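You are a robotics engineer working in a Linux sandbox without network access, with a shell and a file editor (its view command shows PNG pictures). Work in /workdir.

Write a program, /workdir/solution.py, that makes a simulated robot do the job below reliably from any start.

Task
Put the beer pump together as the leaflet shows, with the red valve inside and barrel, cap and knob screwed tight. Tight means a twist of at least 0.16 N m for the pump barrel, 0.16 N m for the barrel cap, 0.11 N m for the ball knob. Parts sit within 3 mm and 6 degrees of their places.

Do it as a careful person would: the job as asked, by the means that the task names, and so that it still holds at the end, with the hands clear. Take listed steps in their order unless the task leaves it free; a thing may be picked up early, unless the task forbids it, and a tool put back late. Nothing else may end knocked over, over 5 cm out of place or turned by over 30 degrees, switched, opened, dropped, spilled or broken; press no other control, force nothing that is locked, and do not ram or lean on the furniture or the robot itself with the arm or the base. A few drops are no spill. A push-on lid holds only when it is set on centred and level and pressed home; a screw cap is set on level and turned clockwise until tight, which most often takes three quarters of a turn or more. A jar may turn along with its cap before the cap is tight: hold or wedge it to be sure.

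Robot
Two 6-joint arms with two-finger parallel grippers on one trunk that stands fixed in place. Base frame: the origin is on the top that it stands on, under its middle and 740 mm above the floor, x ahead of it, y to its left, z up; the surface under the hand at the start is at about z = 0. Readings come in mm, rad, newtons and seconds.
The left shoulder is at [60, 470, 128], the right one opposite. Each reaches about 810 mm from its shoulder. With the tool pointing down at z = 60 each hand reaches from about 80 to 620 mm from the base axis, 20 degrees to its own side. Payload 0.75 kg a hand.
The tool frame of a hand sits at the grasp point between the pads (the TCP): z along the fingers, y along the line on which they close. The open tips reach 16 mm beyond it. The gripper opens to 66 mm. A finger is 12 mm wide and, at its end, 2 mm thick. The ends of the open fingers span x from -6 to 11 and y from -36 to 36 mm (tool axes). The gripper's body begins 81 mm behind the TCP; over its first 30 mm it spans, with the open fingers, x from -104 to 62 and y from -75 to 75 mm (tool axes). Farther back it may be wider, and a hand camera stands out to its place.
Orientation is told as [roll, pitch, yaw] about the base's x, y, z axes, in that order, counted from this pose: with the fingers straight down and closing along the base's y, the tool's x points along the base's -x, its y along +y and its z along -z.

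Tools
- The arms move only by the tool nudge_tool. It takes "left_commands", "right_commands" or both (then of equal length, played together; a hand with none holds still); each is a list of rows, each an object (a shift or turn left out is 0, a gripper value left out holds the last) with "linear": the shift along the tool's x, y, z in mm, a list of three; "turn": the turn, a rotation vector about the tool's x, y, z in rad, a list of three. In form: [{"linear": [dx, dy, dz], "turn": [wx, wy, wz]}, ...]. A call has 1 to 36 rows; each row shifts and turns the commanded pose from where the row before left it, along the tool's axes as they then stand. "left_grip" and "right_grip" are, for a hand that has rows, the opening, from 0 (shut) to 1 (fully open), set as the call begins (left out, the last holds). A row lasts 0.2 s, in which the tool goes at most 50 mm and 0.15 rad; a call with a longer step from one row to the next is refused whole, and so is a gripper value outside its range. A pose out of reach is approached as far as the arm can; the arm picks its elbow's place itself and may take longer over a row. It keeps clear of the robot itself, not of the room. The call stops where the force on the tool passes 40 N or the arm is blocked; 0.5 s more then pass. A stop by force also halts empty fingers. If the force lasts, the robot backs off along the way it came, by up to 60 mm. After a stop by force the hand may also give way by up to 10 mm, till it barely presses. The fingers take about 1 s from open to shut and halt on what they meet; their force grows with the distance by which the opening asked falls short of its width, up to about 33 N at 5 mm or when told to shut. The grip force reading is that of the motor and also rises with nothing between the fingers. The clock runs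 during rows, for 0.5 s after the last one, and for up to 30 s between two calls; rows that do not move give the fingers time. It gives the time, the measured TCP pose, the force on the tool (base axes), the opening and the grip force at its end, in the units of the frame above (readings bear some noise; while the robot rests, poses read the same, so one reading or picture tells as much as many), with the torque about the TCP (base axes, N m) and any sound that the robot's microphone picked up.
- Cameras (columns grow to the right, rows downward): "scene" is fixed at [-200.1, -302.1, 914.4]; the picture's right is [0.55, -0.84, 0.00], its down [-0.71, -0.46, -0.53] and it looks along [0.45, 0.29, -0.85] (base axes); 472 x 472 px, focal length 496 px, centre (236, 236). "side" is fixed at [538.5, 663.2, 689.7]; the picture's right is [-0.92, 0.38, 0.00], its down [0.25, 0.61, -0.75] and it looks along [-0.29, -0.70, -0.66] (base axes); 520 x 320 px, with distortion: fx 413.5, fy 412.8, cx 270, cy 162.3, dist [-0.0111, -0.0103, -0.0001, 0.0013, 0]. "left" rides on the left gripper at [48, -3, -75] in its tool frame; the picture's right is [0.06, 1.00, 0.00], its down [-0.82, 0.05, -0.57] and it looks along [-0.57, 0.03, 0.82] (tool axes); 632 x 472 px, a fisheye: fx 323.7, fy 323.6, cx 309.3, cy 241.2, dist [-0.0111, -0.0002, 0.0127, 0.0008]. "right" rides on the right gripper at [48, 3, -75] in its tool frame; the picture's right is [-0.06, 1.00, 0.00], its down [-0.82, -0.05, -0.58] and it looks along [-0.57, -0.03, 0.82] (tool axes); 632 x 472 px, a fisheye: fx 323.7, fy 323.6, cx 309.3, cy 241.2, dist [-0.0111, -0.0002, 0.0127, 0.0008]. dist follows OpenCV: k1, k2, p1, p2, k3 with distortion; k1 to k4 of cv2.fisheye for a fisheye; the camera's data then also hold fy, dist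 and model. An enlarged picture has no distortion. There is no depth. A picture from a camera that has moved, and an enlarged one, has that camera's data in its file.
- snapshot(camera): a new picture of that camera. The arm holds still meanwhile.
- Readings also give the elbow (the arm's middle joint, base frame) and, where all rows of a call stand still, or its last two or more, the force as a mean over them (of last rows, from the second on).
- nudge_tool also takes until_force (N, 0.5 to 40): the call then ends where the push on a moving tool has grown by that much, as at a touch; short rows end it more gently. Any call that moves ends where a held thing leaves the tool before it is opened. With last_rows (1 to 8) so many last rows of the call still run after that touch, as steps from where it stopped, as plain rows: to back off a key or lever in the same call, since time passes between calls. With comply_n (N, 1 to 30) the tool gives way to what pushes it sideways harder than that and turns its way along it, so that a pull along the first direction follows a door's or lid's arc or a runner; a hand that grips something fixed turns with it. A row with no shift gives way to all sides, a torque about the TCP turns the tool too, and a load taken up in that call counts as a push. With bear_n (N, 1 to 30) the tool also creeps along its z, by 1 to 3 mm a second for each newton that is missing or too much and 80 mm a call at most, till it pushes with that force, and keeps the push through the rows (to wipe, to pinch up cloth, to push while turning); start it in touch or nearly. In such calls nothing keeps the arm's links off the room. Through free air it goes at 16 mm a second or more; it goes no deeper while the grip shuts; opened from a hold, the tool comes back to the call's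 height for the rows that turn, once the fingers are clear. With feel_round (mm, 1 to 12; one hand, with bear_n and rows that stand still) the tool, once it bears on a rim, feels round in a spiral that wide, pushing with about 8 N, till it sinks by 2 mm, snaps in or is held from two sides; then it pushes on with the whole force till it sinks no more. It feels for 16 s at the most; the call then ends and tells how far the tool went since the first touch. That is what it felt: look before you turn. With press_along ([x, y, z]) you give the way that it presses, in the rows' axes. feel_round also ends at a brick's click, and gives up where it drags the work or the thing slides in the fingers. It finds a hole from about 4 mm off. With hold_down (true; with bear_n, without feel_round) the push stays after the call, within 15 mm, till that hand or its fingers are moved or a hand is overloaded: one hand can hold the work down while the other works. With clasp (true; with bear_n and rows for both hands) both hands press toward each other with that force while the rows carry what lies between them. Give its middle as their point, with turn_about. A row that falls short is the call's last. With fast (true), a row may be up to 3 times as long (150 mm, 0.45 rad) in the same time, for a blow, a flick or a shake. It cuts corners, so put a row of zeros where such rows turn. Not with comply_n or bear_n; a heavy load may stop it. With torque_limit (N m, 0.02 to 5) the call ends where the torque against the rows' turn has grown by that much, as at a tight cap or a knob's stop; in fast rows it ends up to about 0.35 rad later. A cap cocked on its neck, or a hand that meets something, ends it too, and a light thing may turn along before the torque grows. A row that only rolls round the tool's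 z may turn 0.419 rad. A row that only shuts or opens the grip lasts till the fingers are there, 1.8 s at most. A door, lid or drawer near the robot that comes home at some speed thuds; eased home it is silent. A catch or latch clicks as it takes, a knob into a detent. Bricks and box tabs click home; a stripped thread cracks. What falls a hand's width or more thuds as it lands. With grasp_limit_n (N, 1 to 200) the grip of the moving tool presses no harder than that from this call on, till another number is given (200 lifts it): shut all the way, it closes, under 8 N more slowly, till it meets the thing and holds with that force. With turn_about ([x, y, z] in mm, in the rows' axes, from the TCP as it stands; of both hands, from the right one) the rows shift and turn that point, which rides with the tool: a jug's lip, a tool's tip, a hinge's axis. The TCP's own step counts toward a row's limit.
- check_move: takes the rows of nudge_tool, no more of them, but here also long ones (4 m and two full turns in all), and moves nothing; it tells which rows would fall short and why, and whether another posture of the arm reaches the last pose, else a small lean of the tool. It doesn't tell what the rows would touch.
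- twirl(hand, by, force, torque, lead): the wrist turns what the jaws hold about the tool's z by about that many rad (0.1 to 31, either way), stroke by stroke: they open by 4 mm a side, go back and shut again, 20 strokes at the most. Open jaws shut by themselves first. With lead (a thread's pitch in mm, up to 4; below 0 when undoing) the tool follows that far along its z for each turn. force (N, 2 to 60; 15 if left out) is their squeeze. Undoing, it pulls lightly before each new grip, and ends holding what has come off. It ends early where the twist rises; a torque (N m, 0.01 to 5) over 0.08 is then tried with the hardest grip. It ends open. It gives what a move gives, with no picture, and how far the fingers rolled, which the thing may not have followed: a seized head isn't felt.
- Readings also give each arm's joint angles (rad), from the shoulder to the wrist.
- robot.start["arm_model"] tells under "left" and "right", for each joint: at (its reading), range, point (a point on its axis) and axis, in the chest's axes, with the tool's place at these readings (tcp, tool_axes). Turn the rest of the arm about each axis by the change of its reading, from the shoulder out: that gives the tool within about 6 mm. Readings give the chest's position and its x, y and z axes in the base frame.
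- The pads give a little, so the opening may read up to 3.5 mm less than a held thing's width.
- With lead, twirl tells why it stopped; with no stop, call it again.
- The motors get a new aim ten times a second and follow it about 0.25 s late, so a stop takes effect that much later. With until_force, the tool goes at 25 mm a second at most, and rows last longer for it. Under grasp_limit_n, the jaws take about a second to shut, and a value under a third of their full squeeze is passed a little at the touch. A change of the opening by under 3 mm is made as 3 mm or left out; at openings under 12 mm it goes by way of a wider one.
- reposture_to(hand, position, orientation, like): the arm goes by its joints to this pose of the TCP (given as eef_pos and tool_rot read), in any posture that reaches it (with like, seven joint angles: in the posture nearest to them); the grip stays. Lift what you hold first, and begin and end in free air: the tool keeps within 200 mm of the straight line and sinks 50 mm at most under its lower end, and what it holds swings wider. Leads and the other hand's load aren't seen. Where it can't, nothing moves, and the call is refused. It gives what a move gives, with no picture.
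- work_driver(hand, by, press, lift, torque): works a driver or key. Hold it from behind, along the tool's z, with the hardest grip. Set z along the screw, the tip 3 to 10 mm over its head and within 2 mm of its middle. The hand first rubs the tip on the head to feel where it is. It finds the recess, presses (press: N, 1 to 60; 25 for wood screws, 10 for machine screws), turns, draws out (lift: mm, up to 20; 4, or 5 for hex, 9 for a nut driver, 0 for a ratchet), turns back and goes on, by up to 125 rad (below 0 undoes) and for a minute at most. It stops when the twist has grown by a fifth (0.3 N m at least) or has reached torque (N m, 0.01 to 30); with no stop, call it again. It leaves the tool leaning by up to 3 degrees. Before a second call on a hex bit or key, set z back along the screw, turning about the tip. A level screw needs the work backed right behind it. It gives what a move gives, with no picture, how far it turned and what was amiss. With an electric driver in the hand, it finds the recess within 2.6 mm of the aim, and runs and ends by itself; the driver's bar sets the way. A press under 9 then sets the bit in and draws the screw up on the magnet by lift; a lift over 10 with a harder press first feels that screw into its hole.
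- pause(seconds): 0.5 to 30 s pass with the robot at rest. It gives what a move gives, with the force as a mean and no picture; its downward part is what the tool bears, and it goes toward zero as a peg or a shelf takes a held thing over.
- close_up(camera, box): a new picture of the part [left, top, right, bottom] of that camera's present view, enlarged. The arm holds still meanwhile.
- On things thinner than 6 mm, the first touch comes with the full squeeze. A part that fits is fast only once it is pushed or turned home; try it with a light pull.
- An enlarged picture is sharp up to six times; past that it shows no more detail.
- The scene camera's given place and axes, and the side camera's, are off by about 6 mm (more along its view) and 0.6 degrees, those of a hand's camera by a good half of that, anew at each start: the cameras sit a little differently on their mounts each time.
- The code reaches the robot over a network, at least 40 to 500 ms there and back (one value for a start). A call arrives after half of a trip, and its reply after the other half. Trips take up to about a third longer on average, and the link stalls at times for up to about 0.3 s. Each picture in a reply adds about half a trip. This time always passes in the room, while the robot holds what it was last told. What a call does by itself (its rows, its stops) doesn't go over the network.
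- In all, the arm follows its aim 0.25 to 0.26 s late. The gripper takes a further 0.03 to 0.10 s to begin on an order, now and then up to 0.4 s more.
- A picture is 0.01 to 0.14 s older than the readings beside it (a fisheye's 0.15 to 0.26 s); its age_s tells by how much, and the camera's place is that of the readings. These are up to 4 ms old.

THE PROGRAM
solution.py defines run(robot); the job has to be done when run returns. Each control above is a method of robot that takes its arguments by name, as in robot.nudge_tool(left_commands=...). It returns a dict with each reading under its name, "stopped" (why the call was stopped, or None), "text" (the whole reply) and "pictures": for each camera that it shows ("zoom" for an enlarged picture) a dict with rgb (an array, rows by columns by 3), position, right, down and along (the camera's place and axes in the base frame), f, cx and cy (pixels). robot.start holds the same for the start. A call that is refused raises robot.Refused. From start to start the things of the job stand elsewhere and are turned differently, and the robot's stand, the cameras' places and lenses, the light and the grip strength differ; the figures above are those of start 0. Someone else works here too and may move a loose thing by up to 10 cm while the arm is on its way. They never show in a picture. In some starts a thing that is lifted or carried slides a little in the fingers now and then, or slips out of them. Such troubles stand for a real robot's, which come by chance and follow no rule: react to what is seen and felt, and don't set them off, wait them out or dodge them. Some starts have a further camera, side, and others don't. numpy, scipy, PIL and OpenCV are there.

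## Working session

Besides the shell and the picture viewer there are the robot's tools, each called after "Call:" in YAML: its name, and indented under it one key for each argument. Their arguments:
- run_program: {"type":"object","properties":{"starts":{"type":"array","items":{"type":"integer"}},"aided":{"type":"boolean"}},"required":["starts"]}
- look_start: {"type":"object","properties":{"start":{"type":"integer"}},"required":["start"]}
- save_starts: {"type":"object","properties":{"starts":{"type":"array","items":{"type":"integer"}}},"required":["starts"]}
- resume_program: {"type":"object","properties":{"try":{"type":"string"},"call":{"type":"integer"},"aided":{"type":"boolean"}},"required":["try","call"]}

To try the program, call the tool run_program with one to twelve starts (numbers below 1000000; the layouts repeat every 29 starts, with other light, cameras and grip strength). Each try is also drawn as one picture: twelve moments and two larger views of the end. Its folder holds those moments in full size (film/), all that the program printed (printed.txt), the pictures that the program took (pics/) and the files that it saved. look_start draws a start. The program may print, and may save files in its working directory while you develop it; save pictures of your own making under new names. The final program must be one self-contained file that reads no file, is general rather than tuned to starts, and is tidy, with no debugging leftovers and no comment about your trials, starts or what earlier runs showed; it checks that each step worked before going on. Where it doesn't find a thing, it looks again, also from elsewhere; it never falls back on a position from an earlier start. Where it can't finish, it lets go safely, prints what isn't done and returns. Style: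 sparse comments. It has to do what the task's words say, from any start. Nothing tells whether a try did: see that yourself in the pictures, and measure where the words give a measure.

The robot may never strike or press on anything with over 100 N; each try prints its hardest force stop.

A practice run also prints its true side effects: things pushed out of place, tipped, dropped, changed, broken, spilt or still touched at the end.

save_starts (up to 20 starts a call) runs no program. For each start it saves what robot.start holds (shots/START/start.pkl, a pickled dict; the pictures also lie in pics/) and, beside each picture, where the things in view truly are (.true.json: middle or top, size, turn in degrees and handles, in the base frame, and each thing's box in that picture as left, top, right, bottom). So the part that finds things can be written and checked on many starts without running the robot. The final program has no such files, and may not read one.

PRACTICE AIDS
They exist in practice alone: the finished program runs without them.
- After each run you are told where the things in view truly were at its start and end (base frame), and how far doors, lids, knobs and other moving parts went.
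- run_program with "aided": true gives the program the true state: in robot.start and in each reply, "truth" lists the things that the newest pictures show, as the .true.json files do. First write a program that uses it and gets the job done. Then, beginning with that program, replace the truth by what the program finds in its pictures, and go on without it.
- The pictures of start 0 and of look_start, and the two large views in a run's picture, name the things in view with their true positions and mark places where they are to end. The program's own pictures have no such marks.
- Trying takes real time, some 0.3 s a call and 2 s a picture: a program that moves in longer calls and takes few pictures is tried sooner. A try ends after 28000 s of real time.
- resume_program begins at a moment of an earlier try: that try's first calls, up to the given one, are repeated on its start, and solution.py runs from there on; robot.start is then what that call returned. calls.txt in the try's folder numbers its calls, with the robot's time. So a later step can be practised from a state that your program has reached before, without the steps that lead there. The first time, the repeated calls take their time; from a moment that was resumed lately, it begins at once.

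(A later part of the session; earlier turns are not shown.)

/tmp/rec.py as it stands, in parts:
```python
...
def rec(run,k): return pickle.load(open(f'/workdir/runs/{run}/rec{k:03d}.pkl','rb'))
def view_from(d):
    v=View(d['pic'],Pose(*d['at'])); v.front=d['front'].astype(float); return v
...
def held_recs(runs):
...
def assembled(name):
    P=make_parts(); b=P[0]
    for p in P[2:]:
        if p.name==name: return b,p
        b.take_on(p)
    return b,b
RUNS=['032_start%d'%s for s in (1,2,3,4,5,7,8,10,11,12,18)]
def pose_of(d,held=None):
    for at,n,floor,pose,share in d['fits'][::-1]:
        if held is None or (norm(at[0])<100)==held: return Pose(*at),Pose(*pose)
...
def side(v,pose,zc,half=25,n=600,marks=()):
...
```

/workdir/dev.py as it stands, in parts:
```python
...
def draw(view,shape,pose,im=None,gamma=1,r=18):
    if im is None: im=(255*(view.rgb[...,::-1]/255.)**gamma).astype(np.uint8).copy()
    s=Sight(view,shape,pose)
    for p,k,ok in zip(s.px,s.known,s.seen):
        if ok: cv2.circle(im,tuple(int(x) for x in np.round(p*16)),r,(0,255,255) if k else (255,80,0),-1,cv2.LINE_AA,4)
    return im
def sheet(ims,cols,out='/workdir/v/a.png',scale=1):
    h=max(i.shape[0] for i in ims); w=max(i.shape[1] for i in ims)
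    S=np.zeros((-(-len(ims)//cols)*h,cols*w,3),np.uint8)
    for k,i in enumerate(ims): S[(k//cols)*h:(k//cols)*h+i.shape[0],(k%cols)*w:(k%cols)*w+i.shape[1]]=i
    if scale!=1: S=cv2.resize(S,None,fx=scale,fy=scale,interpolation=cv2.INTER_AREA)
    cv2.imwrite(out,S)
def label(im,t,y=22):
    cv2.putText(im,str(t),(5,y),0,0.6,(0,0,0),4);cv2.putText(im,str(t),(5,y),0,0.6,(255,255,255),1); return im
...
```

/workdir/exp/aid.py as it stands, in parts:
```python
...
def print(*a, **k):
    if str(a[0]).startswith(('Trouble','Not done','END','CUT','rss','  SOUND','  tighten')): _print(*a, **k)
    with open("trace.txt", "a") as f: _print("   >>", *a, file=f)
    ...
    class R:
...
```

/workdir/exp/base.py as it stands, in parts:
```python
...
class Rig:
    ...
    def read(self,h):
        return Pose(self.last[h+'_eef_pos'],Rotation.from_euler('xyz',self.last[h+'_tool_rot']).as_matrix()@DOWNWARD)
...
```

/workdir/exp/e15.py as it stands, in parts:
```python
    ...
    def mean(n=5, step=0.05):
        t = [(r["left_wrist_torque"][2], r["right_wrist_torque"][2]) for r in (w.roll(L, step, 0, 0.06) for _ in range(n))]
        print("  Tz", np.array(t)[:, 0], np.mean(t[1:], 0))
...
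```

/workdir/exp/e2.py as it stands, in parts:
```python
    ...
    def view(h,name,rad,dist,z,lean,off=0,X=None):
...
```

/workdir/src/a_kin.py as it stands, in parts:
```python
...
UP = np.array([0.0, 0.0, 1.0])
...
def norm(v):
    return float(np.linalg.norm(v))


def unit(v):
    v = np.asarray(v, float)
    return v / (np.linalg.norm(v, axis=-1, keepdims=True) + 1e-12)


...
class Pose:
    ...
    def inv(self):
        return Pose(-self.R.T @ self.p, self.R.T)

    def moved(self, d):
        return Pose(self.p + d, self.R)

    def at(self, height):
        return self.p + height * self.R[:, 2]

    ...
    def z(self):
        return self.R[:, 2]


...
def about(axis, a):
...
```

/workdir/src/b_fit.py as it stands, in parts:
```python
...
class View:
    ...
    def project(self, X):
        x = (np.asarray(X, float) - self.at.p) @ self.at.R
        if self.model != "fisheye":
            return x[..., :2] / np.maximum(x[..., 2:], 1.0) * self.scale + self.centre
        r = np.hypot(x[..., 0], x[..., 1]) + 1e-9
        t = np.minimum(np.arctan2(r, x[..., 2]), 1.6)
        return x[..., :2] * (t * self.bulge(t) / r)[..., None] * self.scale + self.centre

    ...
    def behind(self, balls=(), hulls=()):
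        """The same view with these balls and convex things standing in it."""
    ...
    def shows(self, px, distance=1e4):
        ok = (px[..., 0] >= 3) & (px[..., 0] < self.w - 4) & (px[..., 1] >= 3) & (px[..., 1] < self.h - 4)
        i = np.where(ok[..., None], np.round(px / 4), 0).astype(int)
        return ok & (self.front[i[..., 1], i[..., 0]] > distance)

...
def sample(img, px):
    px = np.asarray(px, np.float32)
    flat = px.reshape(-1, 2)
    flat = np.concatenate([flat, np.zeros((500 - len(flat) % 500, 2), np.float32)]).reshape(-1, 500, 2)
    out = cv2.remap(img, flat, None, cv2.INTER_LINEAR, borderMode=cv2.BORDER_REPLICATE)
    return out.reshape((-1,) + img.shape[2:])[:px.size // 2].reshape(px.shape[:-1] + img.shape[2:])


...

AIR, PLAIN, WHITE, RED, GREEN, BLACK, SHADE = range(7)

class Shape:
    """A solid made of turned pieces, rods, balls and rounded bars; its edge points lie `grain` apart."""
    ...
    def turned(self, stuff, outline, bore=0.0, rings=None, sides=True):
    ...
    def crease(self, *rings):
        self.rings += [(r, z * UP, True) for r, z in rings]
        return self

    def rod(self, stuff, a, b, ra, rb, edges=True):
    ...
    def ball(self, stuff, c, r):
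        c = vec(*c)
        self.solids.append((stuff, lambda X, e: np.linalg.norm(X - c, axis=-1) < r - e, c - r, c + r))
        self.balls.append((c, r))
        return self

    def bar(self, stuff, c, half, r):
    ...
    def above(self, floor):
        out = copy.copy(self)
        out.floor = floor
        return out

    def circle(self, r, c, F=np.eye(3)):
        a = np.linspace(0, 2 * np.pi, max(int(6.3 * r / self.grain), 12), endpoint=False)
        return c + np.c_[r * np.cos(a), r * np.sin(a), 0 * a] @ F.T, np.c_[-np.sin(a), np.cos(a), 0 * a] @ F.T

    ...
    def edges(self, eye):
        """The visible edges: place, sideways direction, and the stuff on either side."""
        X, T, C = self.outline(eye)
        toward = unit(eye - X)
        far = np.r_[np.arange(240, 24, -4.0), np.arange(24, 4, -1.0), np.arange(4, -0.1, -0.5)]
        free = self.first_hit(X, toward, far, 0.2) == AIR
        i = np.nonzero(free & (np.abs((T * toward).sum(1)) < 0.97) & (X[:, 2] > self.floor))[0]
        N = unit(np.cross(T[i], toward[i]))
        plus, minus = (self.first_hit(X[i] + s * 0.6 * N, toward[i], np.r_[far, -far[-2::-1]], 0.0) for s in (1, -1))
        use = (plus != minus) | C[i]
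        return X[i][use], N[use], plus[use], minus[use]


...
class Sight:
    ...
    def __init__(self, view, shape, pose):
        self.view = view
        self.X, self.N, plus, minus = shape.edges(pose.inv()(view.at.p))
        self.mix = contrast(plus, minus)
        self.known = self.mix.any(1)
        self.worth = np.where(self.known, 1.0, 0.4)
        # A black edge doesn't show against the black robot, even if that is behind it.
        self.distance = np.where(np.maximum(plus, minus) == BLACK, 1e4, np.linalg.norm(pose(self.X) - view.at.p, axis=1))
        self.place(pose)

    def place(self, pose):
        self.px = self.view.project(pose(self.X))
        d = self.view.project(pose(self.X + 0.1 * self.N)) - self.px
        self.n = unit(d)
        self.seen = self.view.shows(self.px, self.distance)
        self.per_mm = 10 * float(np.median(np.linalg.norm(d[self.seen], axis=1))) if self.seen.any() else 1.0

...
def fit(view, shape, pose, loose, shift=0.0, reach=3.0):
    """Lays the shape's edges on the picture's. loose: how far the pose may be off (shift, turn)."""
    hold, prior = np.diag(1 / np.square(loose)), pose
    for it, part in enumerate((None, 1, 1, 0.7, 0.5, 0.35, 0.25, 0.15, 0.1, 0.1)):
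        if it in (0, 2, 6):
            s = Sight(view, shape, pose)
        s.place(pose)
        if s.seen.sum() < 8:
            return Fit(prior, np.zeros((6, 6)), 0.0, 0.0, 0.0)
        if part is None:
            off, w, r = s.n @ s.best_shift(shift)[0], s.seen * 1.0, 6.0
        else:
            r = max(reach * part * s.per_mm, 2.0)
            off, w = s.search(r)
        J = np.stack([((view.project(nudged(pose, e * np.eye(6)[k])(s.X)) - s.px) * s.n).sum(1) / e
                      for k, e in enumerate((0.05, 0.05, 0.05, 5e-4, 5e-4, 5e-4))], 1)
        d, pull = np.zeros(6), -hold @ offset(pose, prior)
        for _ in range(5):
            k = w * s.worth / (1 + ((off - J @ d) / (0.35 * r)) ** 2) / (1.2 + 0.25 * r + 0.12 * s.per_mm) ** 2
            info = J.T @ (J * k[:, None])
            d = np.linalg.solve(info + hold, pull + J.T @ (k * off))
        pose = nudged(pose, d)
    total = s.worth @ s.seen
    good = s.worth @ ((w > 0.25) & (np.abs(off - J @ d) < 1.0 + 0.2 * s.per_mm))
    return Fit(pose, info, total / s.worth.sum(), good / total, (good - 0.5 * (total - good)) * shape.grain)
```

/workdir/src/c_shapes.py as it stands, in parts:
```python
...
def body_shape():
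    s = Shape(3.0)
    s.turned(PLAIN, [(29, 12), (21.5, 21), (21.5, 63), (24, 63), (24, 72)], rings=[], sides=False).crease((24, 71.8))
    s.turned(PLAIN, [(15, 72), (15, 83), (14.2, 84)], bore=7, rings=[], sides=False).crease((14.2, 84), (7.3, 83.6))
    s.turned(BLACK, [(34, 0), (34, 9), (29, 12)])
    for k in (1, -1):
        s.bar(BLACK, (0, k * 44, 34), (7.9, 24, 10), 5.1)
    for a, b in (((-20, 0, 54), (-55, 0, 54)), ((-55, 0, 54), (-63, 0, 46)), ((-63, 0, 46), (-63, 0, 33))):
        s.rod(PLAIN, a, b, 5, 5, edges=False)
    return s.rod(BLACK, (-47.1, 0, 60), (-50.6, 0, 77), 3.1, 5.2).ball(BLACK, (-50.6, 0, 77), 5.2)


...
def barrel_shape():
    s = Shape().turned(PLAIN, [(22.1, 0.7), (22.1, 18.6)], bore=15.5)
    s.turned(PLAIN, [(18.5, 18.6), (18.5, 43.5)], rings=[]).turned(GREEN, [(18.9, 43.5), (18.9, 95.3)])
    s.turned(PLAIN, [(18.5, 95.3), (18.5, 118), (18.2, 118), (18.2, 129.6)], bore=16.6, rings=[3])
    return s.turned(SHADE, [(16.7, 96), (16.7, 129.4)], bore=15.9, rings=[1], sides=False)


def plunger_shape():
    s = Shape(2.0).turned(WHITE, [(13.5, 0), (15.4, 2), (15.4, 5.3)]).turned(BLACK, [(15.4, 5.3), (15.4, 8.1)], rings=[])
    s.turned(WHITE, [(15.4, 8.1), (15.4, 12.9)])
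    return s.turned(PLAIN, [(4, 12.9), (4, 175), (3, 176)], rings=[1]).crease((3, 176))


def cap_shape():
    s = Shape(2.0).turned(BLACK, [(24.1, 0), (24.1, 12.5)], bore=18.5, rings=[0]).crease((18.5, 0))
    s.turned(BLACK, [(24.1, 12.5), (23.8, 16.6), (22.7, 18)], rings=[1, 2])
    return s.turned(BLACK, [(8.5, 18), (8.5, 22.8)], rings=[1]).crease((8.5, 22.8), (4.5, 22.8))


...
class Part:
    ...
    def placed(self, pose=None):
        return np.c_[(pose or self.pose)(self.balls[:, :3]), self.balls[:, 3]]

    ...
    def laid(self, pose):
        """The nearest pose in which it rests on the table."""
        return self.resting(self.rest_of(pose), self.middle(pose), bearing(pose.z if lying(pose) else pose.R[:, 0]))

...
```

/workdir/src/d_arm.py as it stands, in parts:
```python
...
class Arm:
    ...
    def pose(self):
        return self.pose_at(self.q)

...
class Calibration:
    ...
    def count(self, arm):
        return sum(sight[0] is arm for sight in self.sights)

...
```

```bash
cd /workdir; cp -r src old/src_032; python - <<'E'
def sub(p,pairs):
    s=open(p).read()
    for a,b in pairs:
        assert s.count(a)==1,(p,a,s.count(a))
        s=s.replace(a,b)
    open(p,'w').write(s)
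sub('src/b_fit.py',[
("AIR, PLAIN, WHITE, RED, GREEN, BLACK, SHADE = range(7)","AIR, PLAIN, RED, GREEN, BLACK, SHADE, MIRROR, WHITE = range(8)"),
('''"""The visible edges: place, sideways direction, and the stuff on either side."""''','''"""The visible edges: place, sideways direction, foreshortening, and the stuff on either side."""'''),
("""        i = np.nonzero(free & (np.abs((T * toward).sum(1)) < 0.97) & (X[:, 2] > self.floor))[0]
        N = unit(np.cross(T[i], toward[i]))
""","""        span = np.linalg.norm(np.cross(T, toward), axis=1)
        i = np.nonzero(free & (span > 0.2) & (X[:, 2] > self.floor))[0]
        N = unit(np.cross(T[i], toward[i]))
"""),
("return X[i][use], N[use], plus[use], minus[use]","return X[i][use], N[use], span[i][use], plus[use], minus[use]"),
("""        self.X, self.N, plus, minus = shape.edges(pose.inv()(view.at.p))
""","""        self.X, self.N, span, plus, minus = shape.edges(pose.inv()(view.at.p))
"""),
("""        self.worth = np.where(self.known, 1.0, 0.4)
        # A black edge doesn't show against the black robot, even if that is behind it.
        self.distance = np.where(np.maximum(plus, minus) == BLACK, 1e4, np.linalg.norm(pose(self.X) - view.at.p, axis=1))
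""","""        self.worth = np.where(self.known, 1.0, 0.4) * span
        # Black on black hardly shows, nor does a black outline against the black robot behind it.
        self.due = self.worth * np.where((plus == BLACK) & (minus == BLACK), 0.3, 1)
        outline = (np.maximum(plus, minus) == BLACK) & (np.minimum(plus, minus) == AIR)
        self.distance = np.where(outline, 1e4, np.linalg.norm(pose(self.X) - view.at.p, axis=1))
"""),
("""    total = s.worth @ s.seen
    good = s.worth @ (""","""    total = s.due @ s.seen
    good = s.due @ ("""),
("total / s.worth.sum()","total / s.due.sum()"),
])
sub('src/c_shapes.py',[
("""    s.turned(PLAIN, [(29, 12), (21.5, 21), (21.5, 63), (24, 63), (24, 72)], rings=[], sides=False).crease((24, 71.8))
    s.turned(PLAIN, [(15, 72), (15, 83), (14.2, 84)], bore=7, rings=[], sides=False).crease((14.2, 84), (7.3, 83.6))
    s.turned(BLACK, [(34, 0), (34, 9), (29, 12)])
    for k in (1, -1):
        s.bar(BLACK, (0, k * 44, 34), (7.9, 24, 10), 5.1)
""","""    s.turned(PLAIN, [(28.9, 12), (21.5, 21), (21.5, 63), (23.9, 63), (23.9, 72)], rings=[], sides=False).crease((23.9, 71.7))
    s.turned(PLAIN, [(15, 72), (15, 83), (14.1, 83.8)], bore=7, rings=[], sides=False).crease((14.1, 83.8), (7.3, 83.5))
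    s.turned(BLACK, [(33.85, 0.1), (33.85, 9), (28.9, 12)])
    for k in (1, -1):
        s.bar(BLACK, (0, k * 43.85, 34), (7.85, 23.9, 9.95), 5.1)
"""),
("s.rod(BLACK, (-47.1, 0, 60), (-50.6, 0, 77), 3.1, 5.2).ball(BLACK, (-50.6, 0, 77), 5.2)","s.rod(BLACK, (-46.9, 0, 60), (-50.4, 0, 76.8), 3.1, 5.2).ball(BLACK, (-50.4, 0, 76.8), 5.2)"),
("""    s.turned(PLAIN, [(18.5, 95.3), (18.5, 118), (18.2, 118), (18.2, 129.6)], bore=16.6, rings=[3])
    return s.turned(SHADE, [(16.7, 96), (16.7, 129.4)], bore=15.9, rings=[1], sides=False)
""","""    s.turned(PLAIN, [(18.5, 95.3), (18.5, 126.5), (17.6, 129.6)], bore=16.7, rings=[1, 2])
    return s.turned(SHADE, [(16.8, 96), (16.8, 129.5)], bore=15.9, rings=[1], sides=False)
"""),
("s.turned(PLAIN, [(4, 12.9), (4, 175)","s.turned(MIRROR, [(4, 12.9), (4, 175)"),
("""    s = Shape(2.0).turned(BLACK, [(24.1, 0), (24.1, 12.5)], bore=18.5, rings=[0]).crease((18.5, 0))
    s.turned(BLACK, [(24.1, 12.5), (23.8, 16.6), (22.7, 18)], rings=[1, 2])
    return s.turned(BLACK, [(8.5, 18), (8.5, 22.8)], rings=[1]).crease((8.5, 22.8), (4.5, 22.8))
""","""    s = Shape(2.0).turned(BLACK, [(24.1, 0), (24.1, 14.5)], bore=18.5, rings=[0])
    s.turned(BLACK, [(23.9, 14.5), (23.9, 16.5), (22.6, 18)], bore=4.5, rings=[])
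    s.turned(BLACK, [(9, 18), (8.5, 22.8)], bore=4.5, rings=[])
    return s.crease((18.5, 0), (4.5, 14.5), (23.9, 16.5), (22.6, 18), (8.5, 22.8), (4.5, 22.8))
"""),
])
E
cat > /tmp/v1.py <<'E'
exec(open('/tmp/rec.py').read())
name=sys.argv[1]; ims=[]
for run,pic,nm,lu,txt in held_recs(RUNS):
    if nm!=name or not lu: continue
    d=rec(run,pic); v=view_from(d); at=v.at
    body,part=assembled(name)
    m,held=pose_of(d,True); _,bp=pose_of(d,False)
    hv=copy.copy(v); hv.at=m
    h=part.holds[0][0]; c=held.at(h)
    def tilted(t): R=about(1,t)@held.R; return Pose(c-h*R[:,2],R)
    base=np.arctan2(held.z[0],-held.z[2])
    fits=[fit(hv,part.shape,tilted(t),[2,0.5,3,0.01,0.05,0.02],3) for t in (0,.12,-.12,.24,-.24)]
    F=max(fits,key=lambda F:F.share)
    v2=v.behind(part.placed(at@m.inv()@F.pose))
    floor=max(part.seat.height+part.seat.hidden-float(sys.argv[2]),0)
    bp=body.laid(bp)
    G=fit(v2,body.shape.above(floor),bp,(4,4,0.8,0.002,0.002,0.05),9)
    wrong=[fit(v2,body.shape.above(floor),bp.moved(at.R[:,0]*(s,s,0)),(4,4,0.8,0.002,0.002,0.05),9) for s in (25,-25,45,-45)]
    tool=at@m.inv()
    print(run[9:],pic,' '.join('%.2f:%.2f'%(f.share,f.pose.z[0]) for f in fits),'d',F.pose.p-held.p,'| %.2f %.2f'%(G.share,G.shown),tool.R.T@(G.pose.p-bp.p),'wrong %.2f'%max(w.share*(w.shown>.1) for w in wrong))
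    im=draw(hv,part.shape,F.pose,gamma=.7); im=draw(v2,body.shape.above(floor),G.pose,im); s=min(470/im.shape[1],470/im.shape[0])
    ims.append(label(cv2.resize(im,None,fx=s,fy=s,interpolation=cv2.INTER_AREA),run[9:]+':%d'%pic))
sheet(ims[3:15],4)
E
python /tmp/v1.py "barrel cap" 60
```

```text
1 51 0.84:0.01 0.84:-0.00 0.65:0.10 0.65:-0.12 0.48:0.30 d [ 0.14 -0.03 -0.17] | 0.62 0.71 [-0.1   0.01  0.05] wrong 0.14
1 58 0.87:0.01 0.87:-0.00 0.70:0.09 0.64:-0.13 0.49:0.30 d [-0.13  0.    0.21] | 0.62 0.69 [-0.1  -0.08  0.02] wrong 0.14
1 65 0.86:0.01 0.86:0.00 0.73:0.09 0.65:-0.11 0.46:0.30 d [ 0.18 -0.03 -0.24] | 0.67 0.74 [-0.09  0.01  0.02] wrong 0.17
1 72 0.84:0.01 0.84:-0.00 0.75:0.10 0.70:-0.12 0.48:0.30 d [ 0.19 -0.04 -0.26] | 0.68 0.70 [-0.07 -0.06  0.04] wrong 0.11
2 55 0.86:0.00 0.90:-0.01 0.83:0.10 0.74:-0.14 0.59:0.27 d [ 0.17  0.08 -0.23] | 0.60 0.61 [ 0.02 -0.35 -0.08] wrong 0.18
2 62 0.82:0.01 0.85:0.00 0.81:0.11 0.66:-0.14 0.51:0.27 d [ 0.39  0.2  -0.53] | 0.64 0.68 [-0.05 -0.1   0.02] wrong 0.12
2 63 0.79:0.11 0.72:-0.04 0.83:0.20 0.52:-0.15 0.63:0.26 d [-0.77 -0.17  0.81] | 0.66 0.51 [-0.02 -0.28 -0.04] wrong 0.20
2 64 0.73:0.00 0.69:-0.07 0.76:0.20 0.68:-0.17 0.77:0.25 d [ 0.89 -0.18 -0.63] | 0.58 0.45 [-0.02 -0.22 -0.03] wrong 0.13
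2 65 0.76:0.03 0.69:-0.07 0.71:0.22 0.63:-0.18 0.81:0.24 d [ 0.16 -0.23 -0.14] | 0.69 0.47 [-1.03  0.01 -0.09] wrong 0.18
2 66 0.70:-0.01 0.65:-0.08 0.78:0.20 0.60:-0.21 0.75:0.24 d [-0.19 -0.59  0.7 ] | 0.65 0.48 [-0.1  -0.15 -0.02] wrong 0.12
3 61 0.90:0.01 0.90:0.00 0.73:0.10 0.77:-0.09 0.60:0.21 d [-0.   -0.01 -0.07] | 0.57 0.47 [-0.08 -0.15 -0.  ] wrong 0.15
4 61 0.84:0.00 0.85:-0.01 0.70:0.09 0.72:-0.13 0.46:0.26 d [ 0.12 -0.05 -0.16] | 0.64 0.59 [-0.08  0.05  0.02] wrong 0.17
7 68 0.87:0.00 0.85:-0.01 0.55:0.16 0.58:-0.15 0.49:0.23 d [-0.14 -0.05  0.15] | 0.51 0.49 [-1.01 -0.24 -0.08] wrong 0.16
8 54 0.89:0.01 0.88:-0.00 0.74:0.10 0.65:-0.13 0.54:0.24 d [-0.04 -0.    0.04] | 0.55 0.55 [-0.02 -0.02 -0.04] wrong 0.19
10 52 0.85:0.01 0.87:0.00 0.55:0.16 0.61:-0.15 0.49:0.23 d [-0.01  0.    0.01] | 0.51 0.52 [-0.09  0.01 -0.08] wrong 0.12
11 60 0.66:0.11 0.85:0.04 0.62:0.20 0.68:-0.18 0.59:0.23 d [ 0.23  0.09 -0.34] | 0.67 0.62 [-0.07  0.01  0.01] wrong 0.14
12 57 0.87:0.01 0.87:0.01 0.69:0.09 0.62:-0.14 0.49:0.26 d [ 0.03 -0.03 -0.1 ] | 0.63 0.52 [-0.09  0.05  0.04] wrong 0.21
12 58 0.86:0.17 0.85:0.16 0.78:0.22 0.59:-0.03 0.44:0.41 d [-0.18  0.11  0.18] | 0.55 0.39 [-0.03  0.46 -0.02] wrong 0.17
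18 58 0.77:0.08 0.87:0.02 0.74:0.11 0.73:-0.14 0.45:0.26 d [ 0.05 -0.01 -0.01] | 0.58 0.43 [-0.02  0.44  0.02] wrong 0.17
18 65 0.79:0.06 0.90:-0.00 0.57:0.16 0.70:-0.15 0.41:0.25 d [ 0.09 -0.03 -0.14] | 0.43 0.46 [-0.23 -0.49 -0.01] wrong 0.12
```

View /workdir/v/a.png

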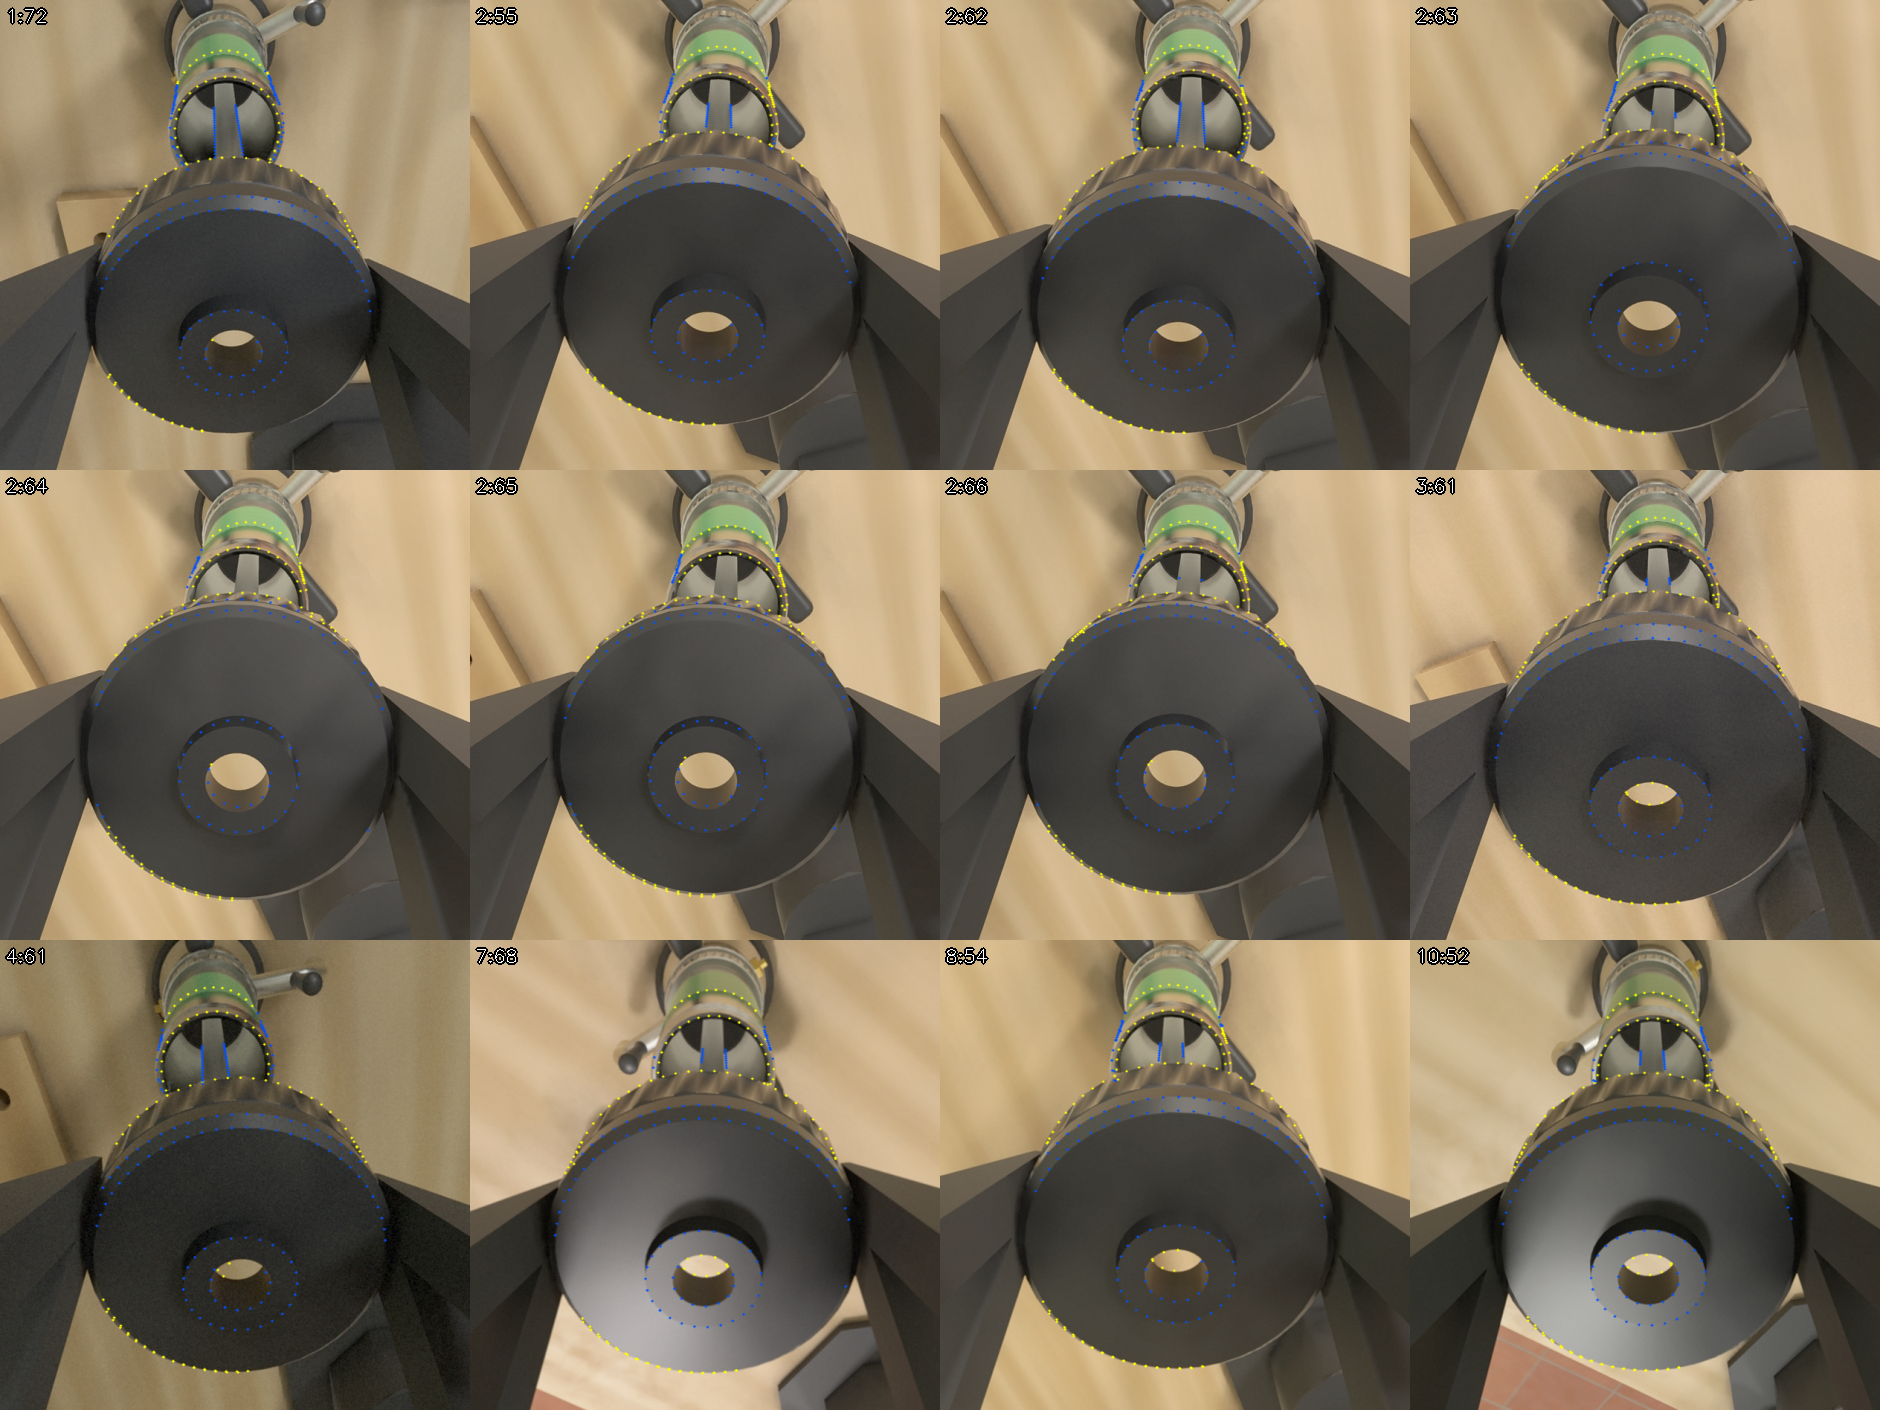

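```bash
cd /workdir; cat > /tmp/sub.py <<'E'
def sub(p,pairs):
    p='/workdir/src/'+p; s=open(p).read()
    for a,b in pairs:
        assert s.count(a)==1,(p,a,s.count(a))
        s=s.replace(a,b)
    open(p,'w').write(s)
E
python - <<'E'
exec(open('/tmp/sub.py').read())
sub('b_fit.py',[
("""        # Black on black hardly shows, nor does a black outline against the black robot behind it.
        self.due = self.worth * np.where((plus == BLACK) & (minus == BLACK), 0.3, 1)
        outline = (np.maximum(plus, minus) == BLACK) & (np.minimum(plus, minus) == AIR)
        self.distance = np.where(outline, 1e4, np.linalg.norm(pose(self.X) - view.at.p, axis=1))
        self.place(pose)
""","""        self.distance = np.linalg.norm(pose(self.X) - view.at.p, axis=1)
        self.place(pose)
        # Black hardly shows on black, or against the black robot behind it.
        backdrop = (np.minimum(plus, minus) == AIR) & ~view.shows(self.px)
        self.due = self.worth * np.where((np.maximum(plus, minus) == BLACK) & ((plus == minus) | backdrop), 0.25, 1)
"""),])
E
cat > /tmp/v2.py <<'E'
exec(open('/tmp/rec.py').read())
ims=[]
for name in sys.argv[1:]:
  D=[]
  for run,pic,nm,lu,txt in held_recs(RUNS):
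    if nm!=name or not lu: continue
    d=rec(run,pic); v=view_from(d); at=v.at
    body,part=assembled(name)
    m,held=pose_of(d,True); _,bp=pose_of(d,False); tool=at@m.inv()
    v.at=at.moved(-1.2*UP)
    v2=v.behind(part.placed(v.at@m.inv()@held))
    bp=body.laid(bp); out=[]
    for floor in (max(part.seat.height+part.seat.hidden-60,0),70,-1):
        G=fit(v2,body.shape.above(floor),bp,(4,4,0.8,0.002,0.002,0.05),9)
        out.append(np.r_[G.share,(tool.R.T@(G.pose.at(200)-bp.at(200)))[:2]])
    print(name,run[9:],pic,*out); D.append(out)
    if len(D)%3==0 and len(ims)<12:
        g=np.linspace(-25,25,450); x,y=np.meshgrid(g,g); pose=G.pose
        f=unit((at.p-pose.p)*(1,1,0)); r=np.cross(UP,f)
        X=pose.at(201.5)+x[...,None]*r-y[...,None]*f
        im=sample(v.rgb,v.project(X))[...,::-1].copy()
        for rr,c in ((16.8,(0,255,255)),(17.6,(255,0,0))):
            for a in np.linspace(0,6.28,36): cv2.circle(im,(int(224.5+rr*8.98*np.cos(a)),int(224.5+rr*8.98*np.sin(a))),1,c,-1)
        ims.append(im)
  print(np.mean(D,0).ravel(),np.std(D,0).ravel())
sheet(ims,4)
E
python /tmp/v2.py "barrel cap" "pump plunger" "ball knob"
```

```text
barrel cap 1 51 [0.59 0.09 0.01] [ 0.79 -0.82  0.04] [ 0.83 -0.83  0.05]
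barrel cap 1 58 [ 0.62  0.12 -0.02] [ 0.81 -0.82  0.1 ] [ 0.86 -0.83  0.1 ]
barrel cap 1 65 [ 0.7   0.11 -0.03] [ 0.81 -0.82 -0.03] [ 0.85 -0.82 -0.05]
barrel cap 1 72 [ 0.67  0.11 -0.08] [ 0.82 -0.94  0.  ] [ 0.85 -0.94 -0.  ]
barrel cap 2 55 [ 0.61  0.2  -0.35] [ 0.77 -0.71 -0.19] [ 0.84 -0.71 -0.21]
barrel cap 2 62 [ 0.64  0.12 -0.13] [ 0.82 -0.75 -0.01] [ 0.85 -0.76 -0.02]
barrel cap 2 63 [ 0.65  0.18 -0.3 ] [ 0.78 -0.62 -0.3 ] [ 0.84 -0.63 -0.3 ]
barrel cap 2 64 [ 0.55  0.16 -0.13] [ 0.82 -0.67 -0.17] [ 0.82 -0.67 -0.18]
barrel cap 2 65 [ 0.54  0.18 -0.3 ] [ 0.8  -0.64 -0.26] [ 0.84 -0.65 -0.27]
barrel cap 2 66 [ 0.62  0.14 -0.26] [ 0.81 -0.67 -0.19] [ 0.84 -0.69 -0.2 ]
barrel cap 3 61 [ 0.6   0.08 -0.2 ] [ 0.83 -0.85 -0.1 ] [ 0.87 -0.84 -0.09]
barrel cap 4 61 [ 0.65  0.11 -0.1 ] [ 0.8  -0.8   0.26] [ 0.85 -0.8   0.27]
barrel cap 7 68 [ 0.54 -0.85 -0.18] [ 0.7  -0.83 -0.54] [ 0.79 -0.88 -0.66]
barrel cap 8 54 [ 0.55  0.14 -0.05] [ 0.72 -0.56  0.08] [ 0.81 -0.7  -0.  ]
barrel cap 10 52 [0.54 0.11 0.08] [ 0.7   0.12 -0.21] [ 0.8   0.13 -0.24]
barrel cap 11 60 [0.62 0.12 0.  ] [ 0.84 -0.78  0.14] [ 0.85 -0.78  0.16]
barrel cap 12 57 [0.65 0.08 0.02] [ 0.81 -0.98  0.29] [ 0.86 -0.98  0.28]
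barrel cap 12 58 [0.58 0.14 0.39] [ 0.81 -0.88  0.62] [ 0.87 -0.87  0.61]
barrel cap 18 58 [0.54 0.13 0.32] [ 0.78 -0.76  0.73] [ 0.83 -0.76  0.77]
barrel cap 18 65 [ 0.52 -0.09 -0.62] [ 0.76 -0.91  0.56] [ 0.83 -0.93  0.56]
[ 0.6   0.07 -0.1   0.79 -0.73  0.04  0.84 -0.75  0.03] [0.05 0.22 0.22 0.04 0.22 0.31 0.02 0.22 0.33]
pump plunger 1 46 [ 0.74 -0.   -0.28] [ 0.85  0.2  -0.08] [ 0.89  0.22 -0.09]
pump plunger 2 50 [0.54 0.06 0.06] [0.71 0.   0.04] [0.77 0.01 0.04]
pump plunger 3 56 [0.78 0.04 0.04] [0.89 0.02 0.  ] [ 0.86  0.03 -0.  ]
pump plunger 4 56 [0.74 0.13 0.01] [ 0.81  0.11 -0.16] [ 0.8   0.11 -0.17]
pump plunger 7 65 [ 0.79  0.07 -0.05] [0.75 0.24 0.13] [0.66 0.28 0.3 ]
pump plunger 8 49 [0.49 0.07 0.02] [ 0.71 -0.25 -0.24] [ 0.71 -0.23 -0.23]
pump plunger 10 49 [ 0.73  0.19 -0.15] [ 0.74  0.93 -0.27] [ 0.77  0.99 -0.29]
pump plunger 11 50 [0.18 0.97 0.46] [0.21 1.24 0.35] [ 0.24  3.54 -5.69]
pump plunger 11 57 [ 0.68  0.04 -0.24] [ 0.86  0.08 -0.55] [ 0.82  0.09 -0.63]
pump plunger 12 52 [0.85 0.12 0.1 ] [0.8  0.86 0.39] [0.78 0.88 0.38]
pump plunger 18 53 [ 0.55  0.11 -0.16] [ 0.76  0.12 -0.7 ] [ 0.79  0.11 -0.79]
[ 0.64  0.16 -0.02  0.74  0.32 -0.1   0.73  0.55 -0.65] [0.18 0.26 0.19 0.18 0.45 0.32 0.17 1.01 1.63]
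ball knob 1 78 [ 0.77  0.44 -0.17] [ 0.75  0.45 -0.2 ] [ 0.86  0.42 -0.14]
ball knob 3 67 [0.81 0.72 0.02] [0.88 0.77 0.01] [0.87 0.85 0.04]
ball knob 4 67 [ 0.84  0.32 -0.23] [ 0.87  0.34 -0.23] [ 0.87  0.4  -0.22]
ball knob 7 73 [ 0.84  0.56 -0.05] [ 0.87  0.61 -0.06] [ 0.9   0.65 -0.09]
ball knob 7 80 [ 0.85  0.47 -0.1 ] [ 0.86  0.49 -0.1 ] [ 0.89  0.5  -0.12]
ball knob 7 87 [0.84 0.53 0.05] [0.87 0.54 0.04] [0.88 0.54 0.02]
ball knob 8 60 [0.77 0.36 0.2 ] [0.76 0.43 0.2 ] [0.86 0.48 0.22]
ball knob 10 59 [0.89 0.68 0.01] [ 0.83  0.72 -0.03] [ 0.91  0.78 -0.08]
ball knob 10 66 [0.9  0.35 0.01] [ 0.86  0.35 -0.  ] [ 0.89  0.39 -0.04]
ball knob 10 73 [ 0.89  0.33 -0.  ] [ 0.87  0.34 -0.02] [ 0.9   0.38 -0.06]
ball knob 10 80 [0.93 0.32 0.05] [0.88 0.32 0.04] [0.9  0.37 0.  ]
ball knob 11 65 [0.86 0.28 0.19] [0.84 0.26 0.21] [0.85 0.32 0.21]
ball knob 12 69 [ 0.86  0.2  -0.07] [ 0.78  0.21 -0.07] [ 0.83  0.21 -0.07]
ball knob 18 70 [ 0.8   0.14 -0.16] [ 0.81  0.14 -0.16] [ 0.86  0.19 -0.08]
[ 0.85  0.41 -0.02  0.84  0.43 -0.03  0.88  0.46 -0.03] [0.04 0.16 0.12 0.04 0.18 0.12 0.02 0.19 0.12]
```

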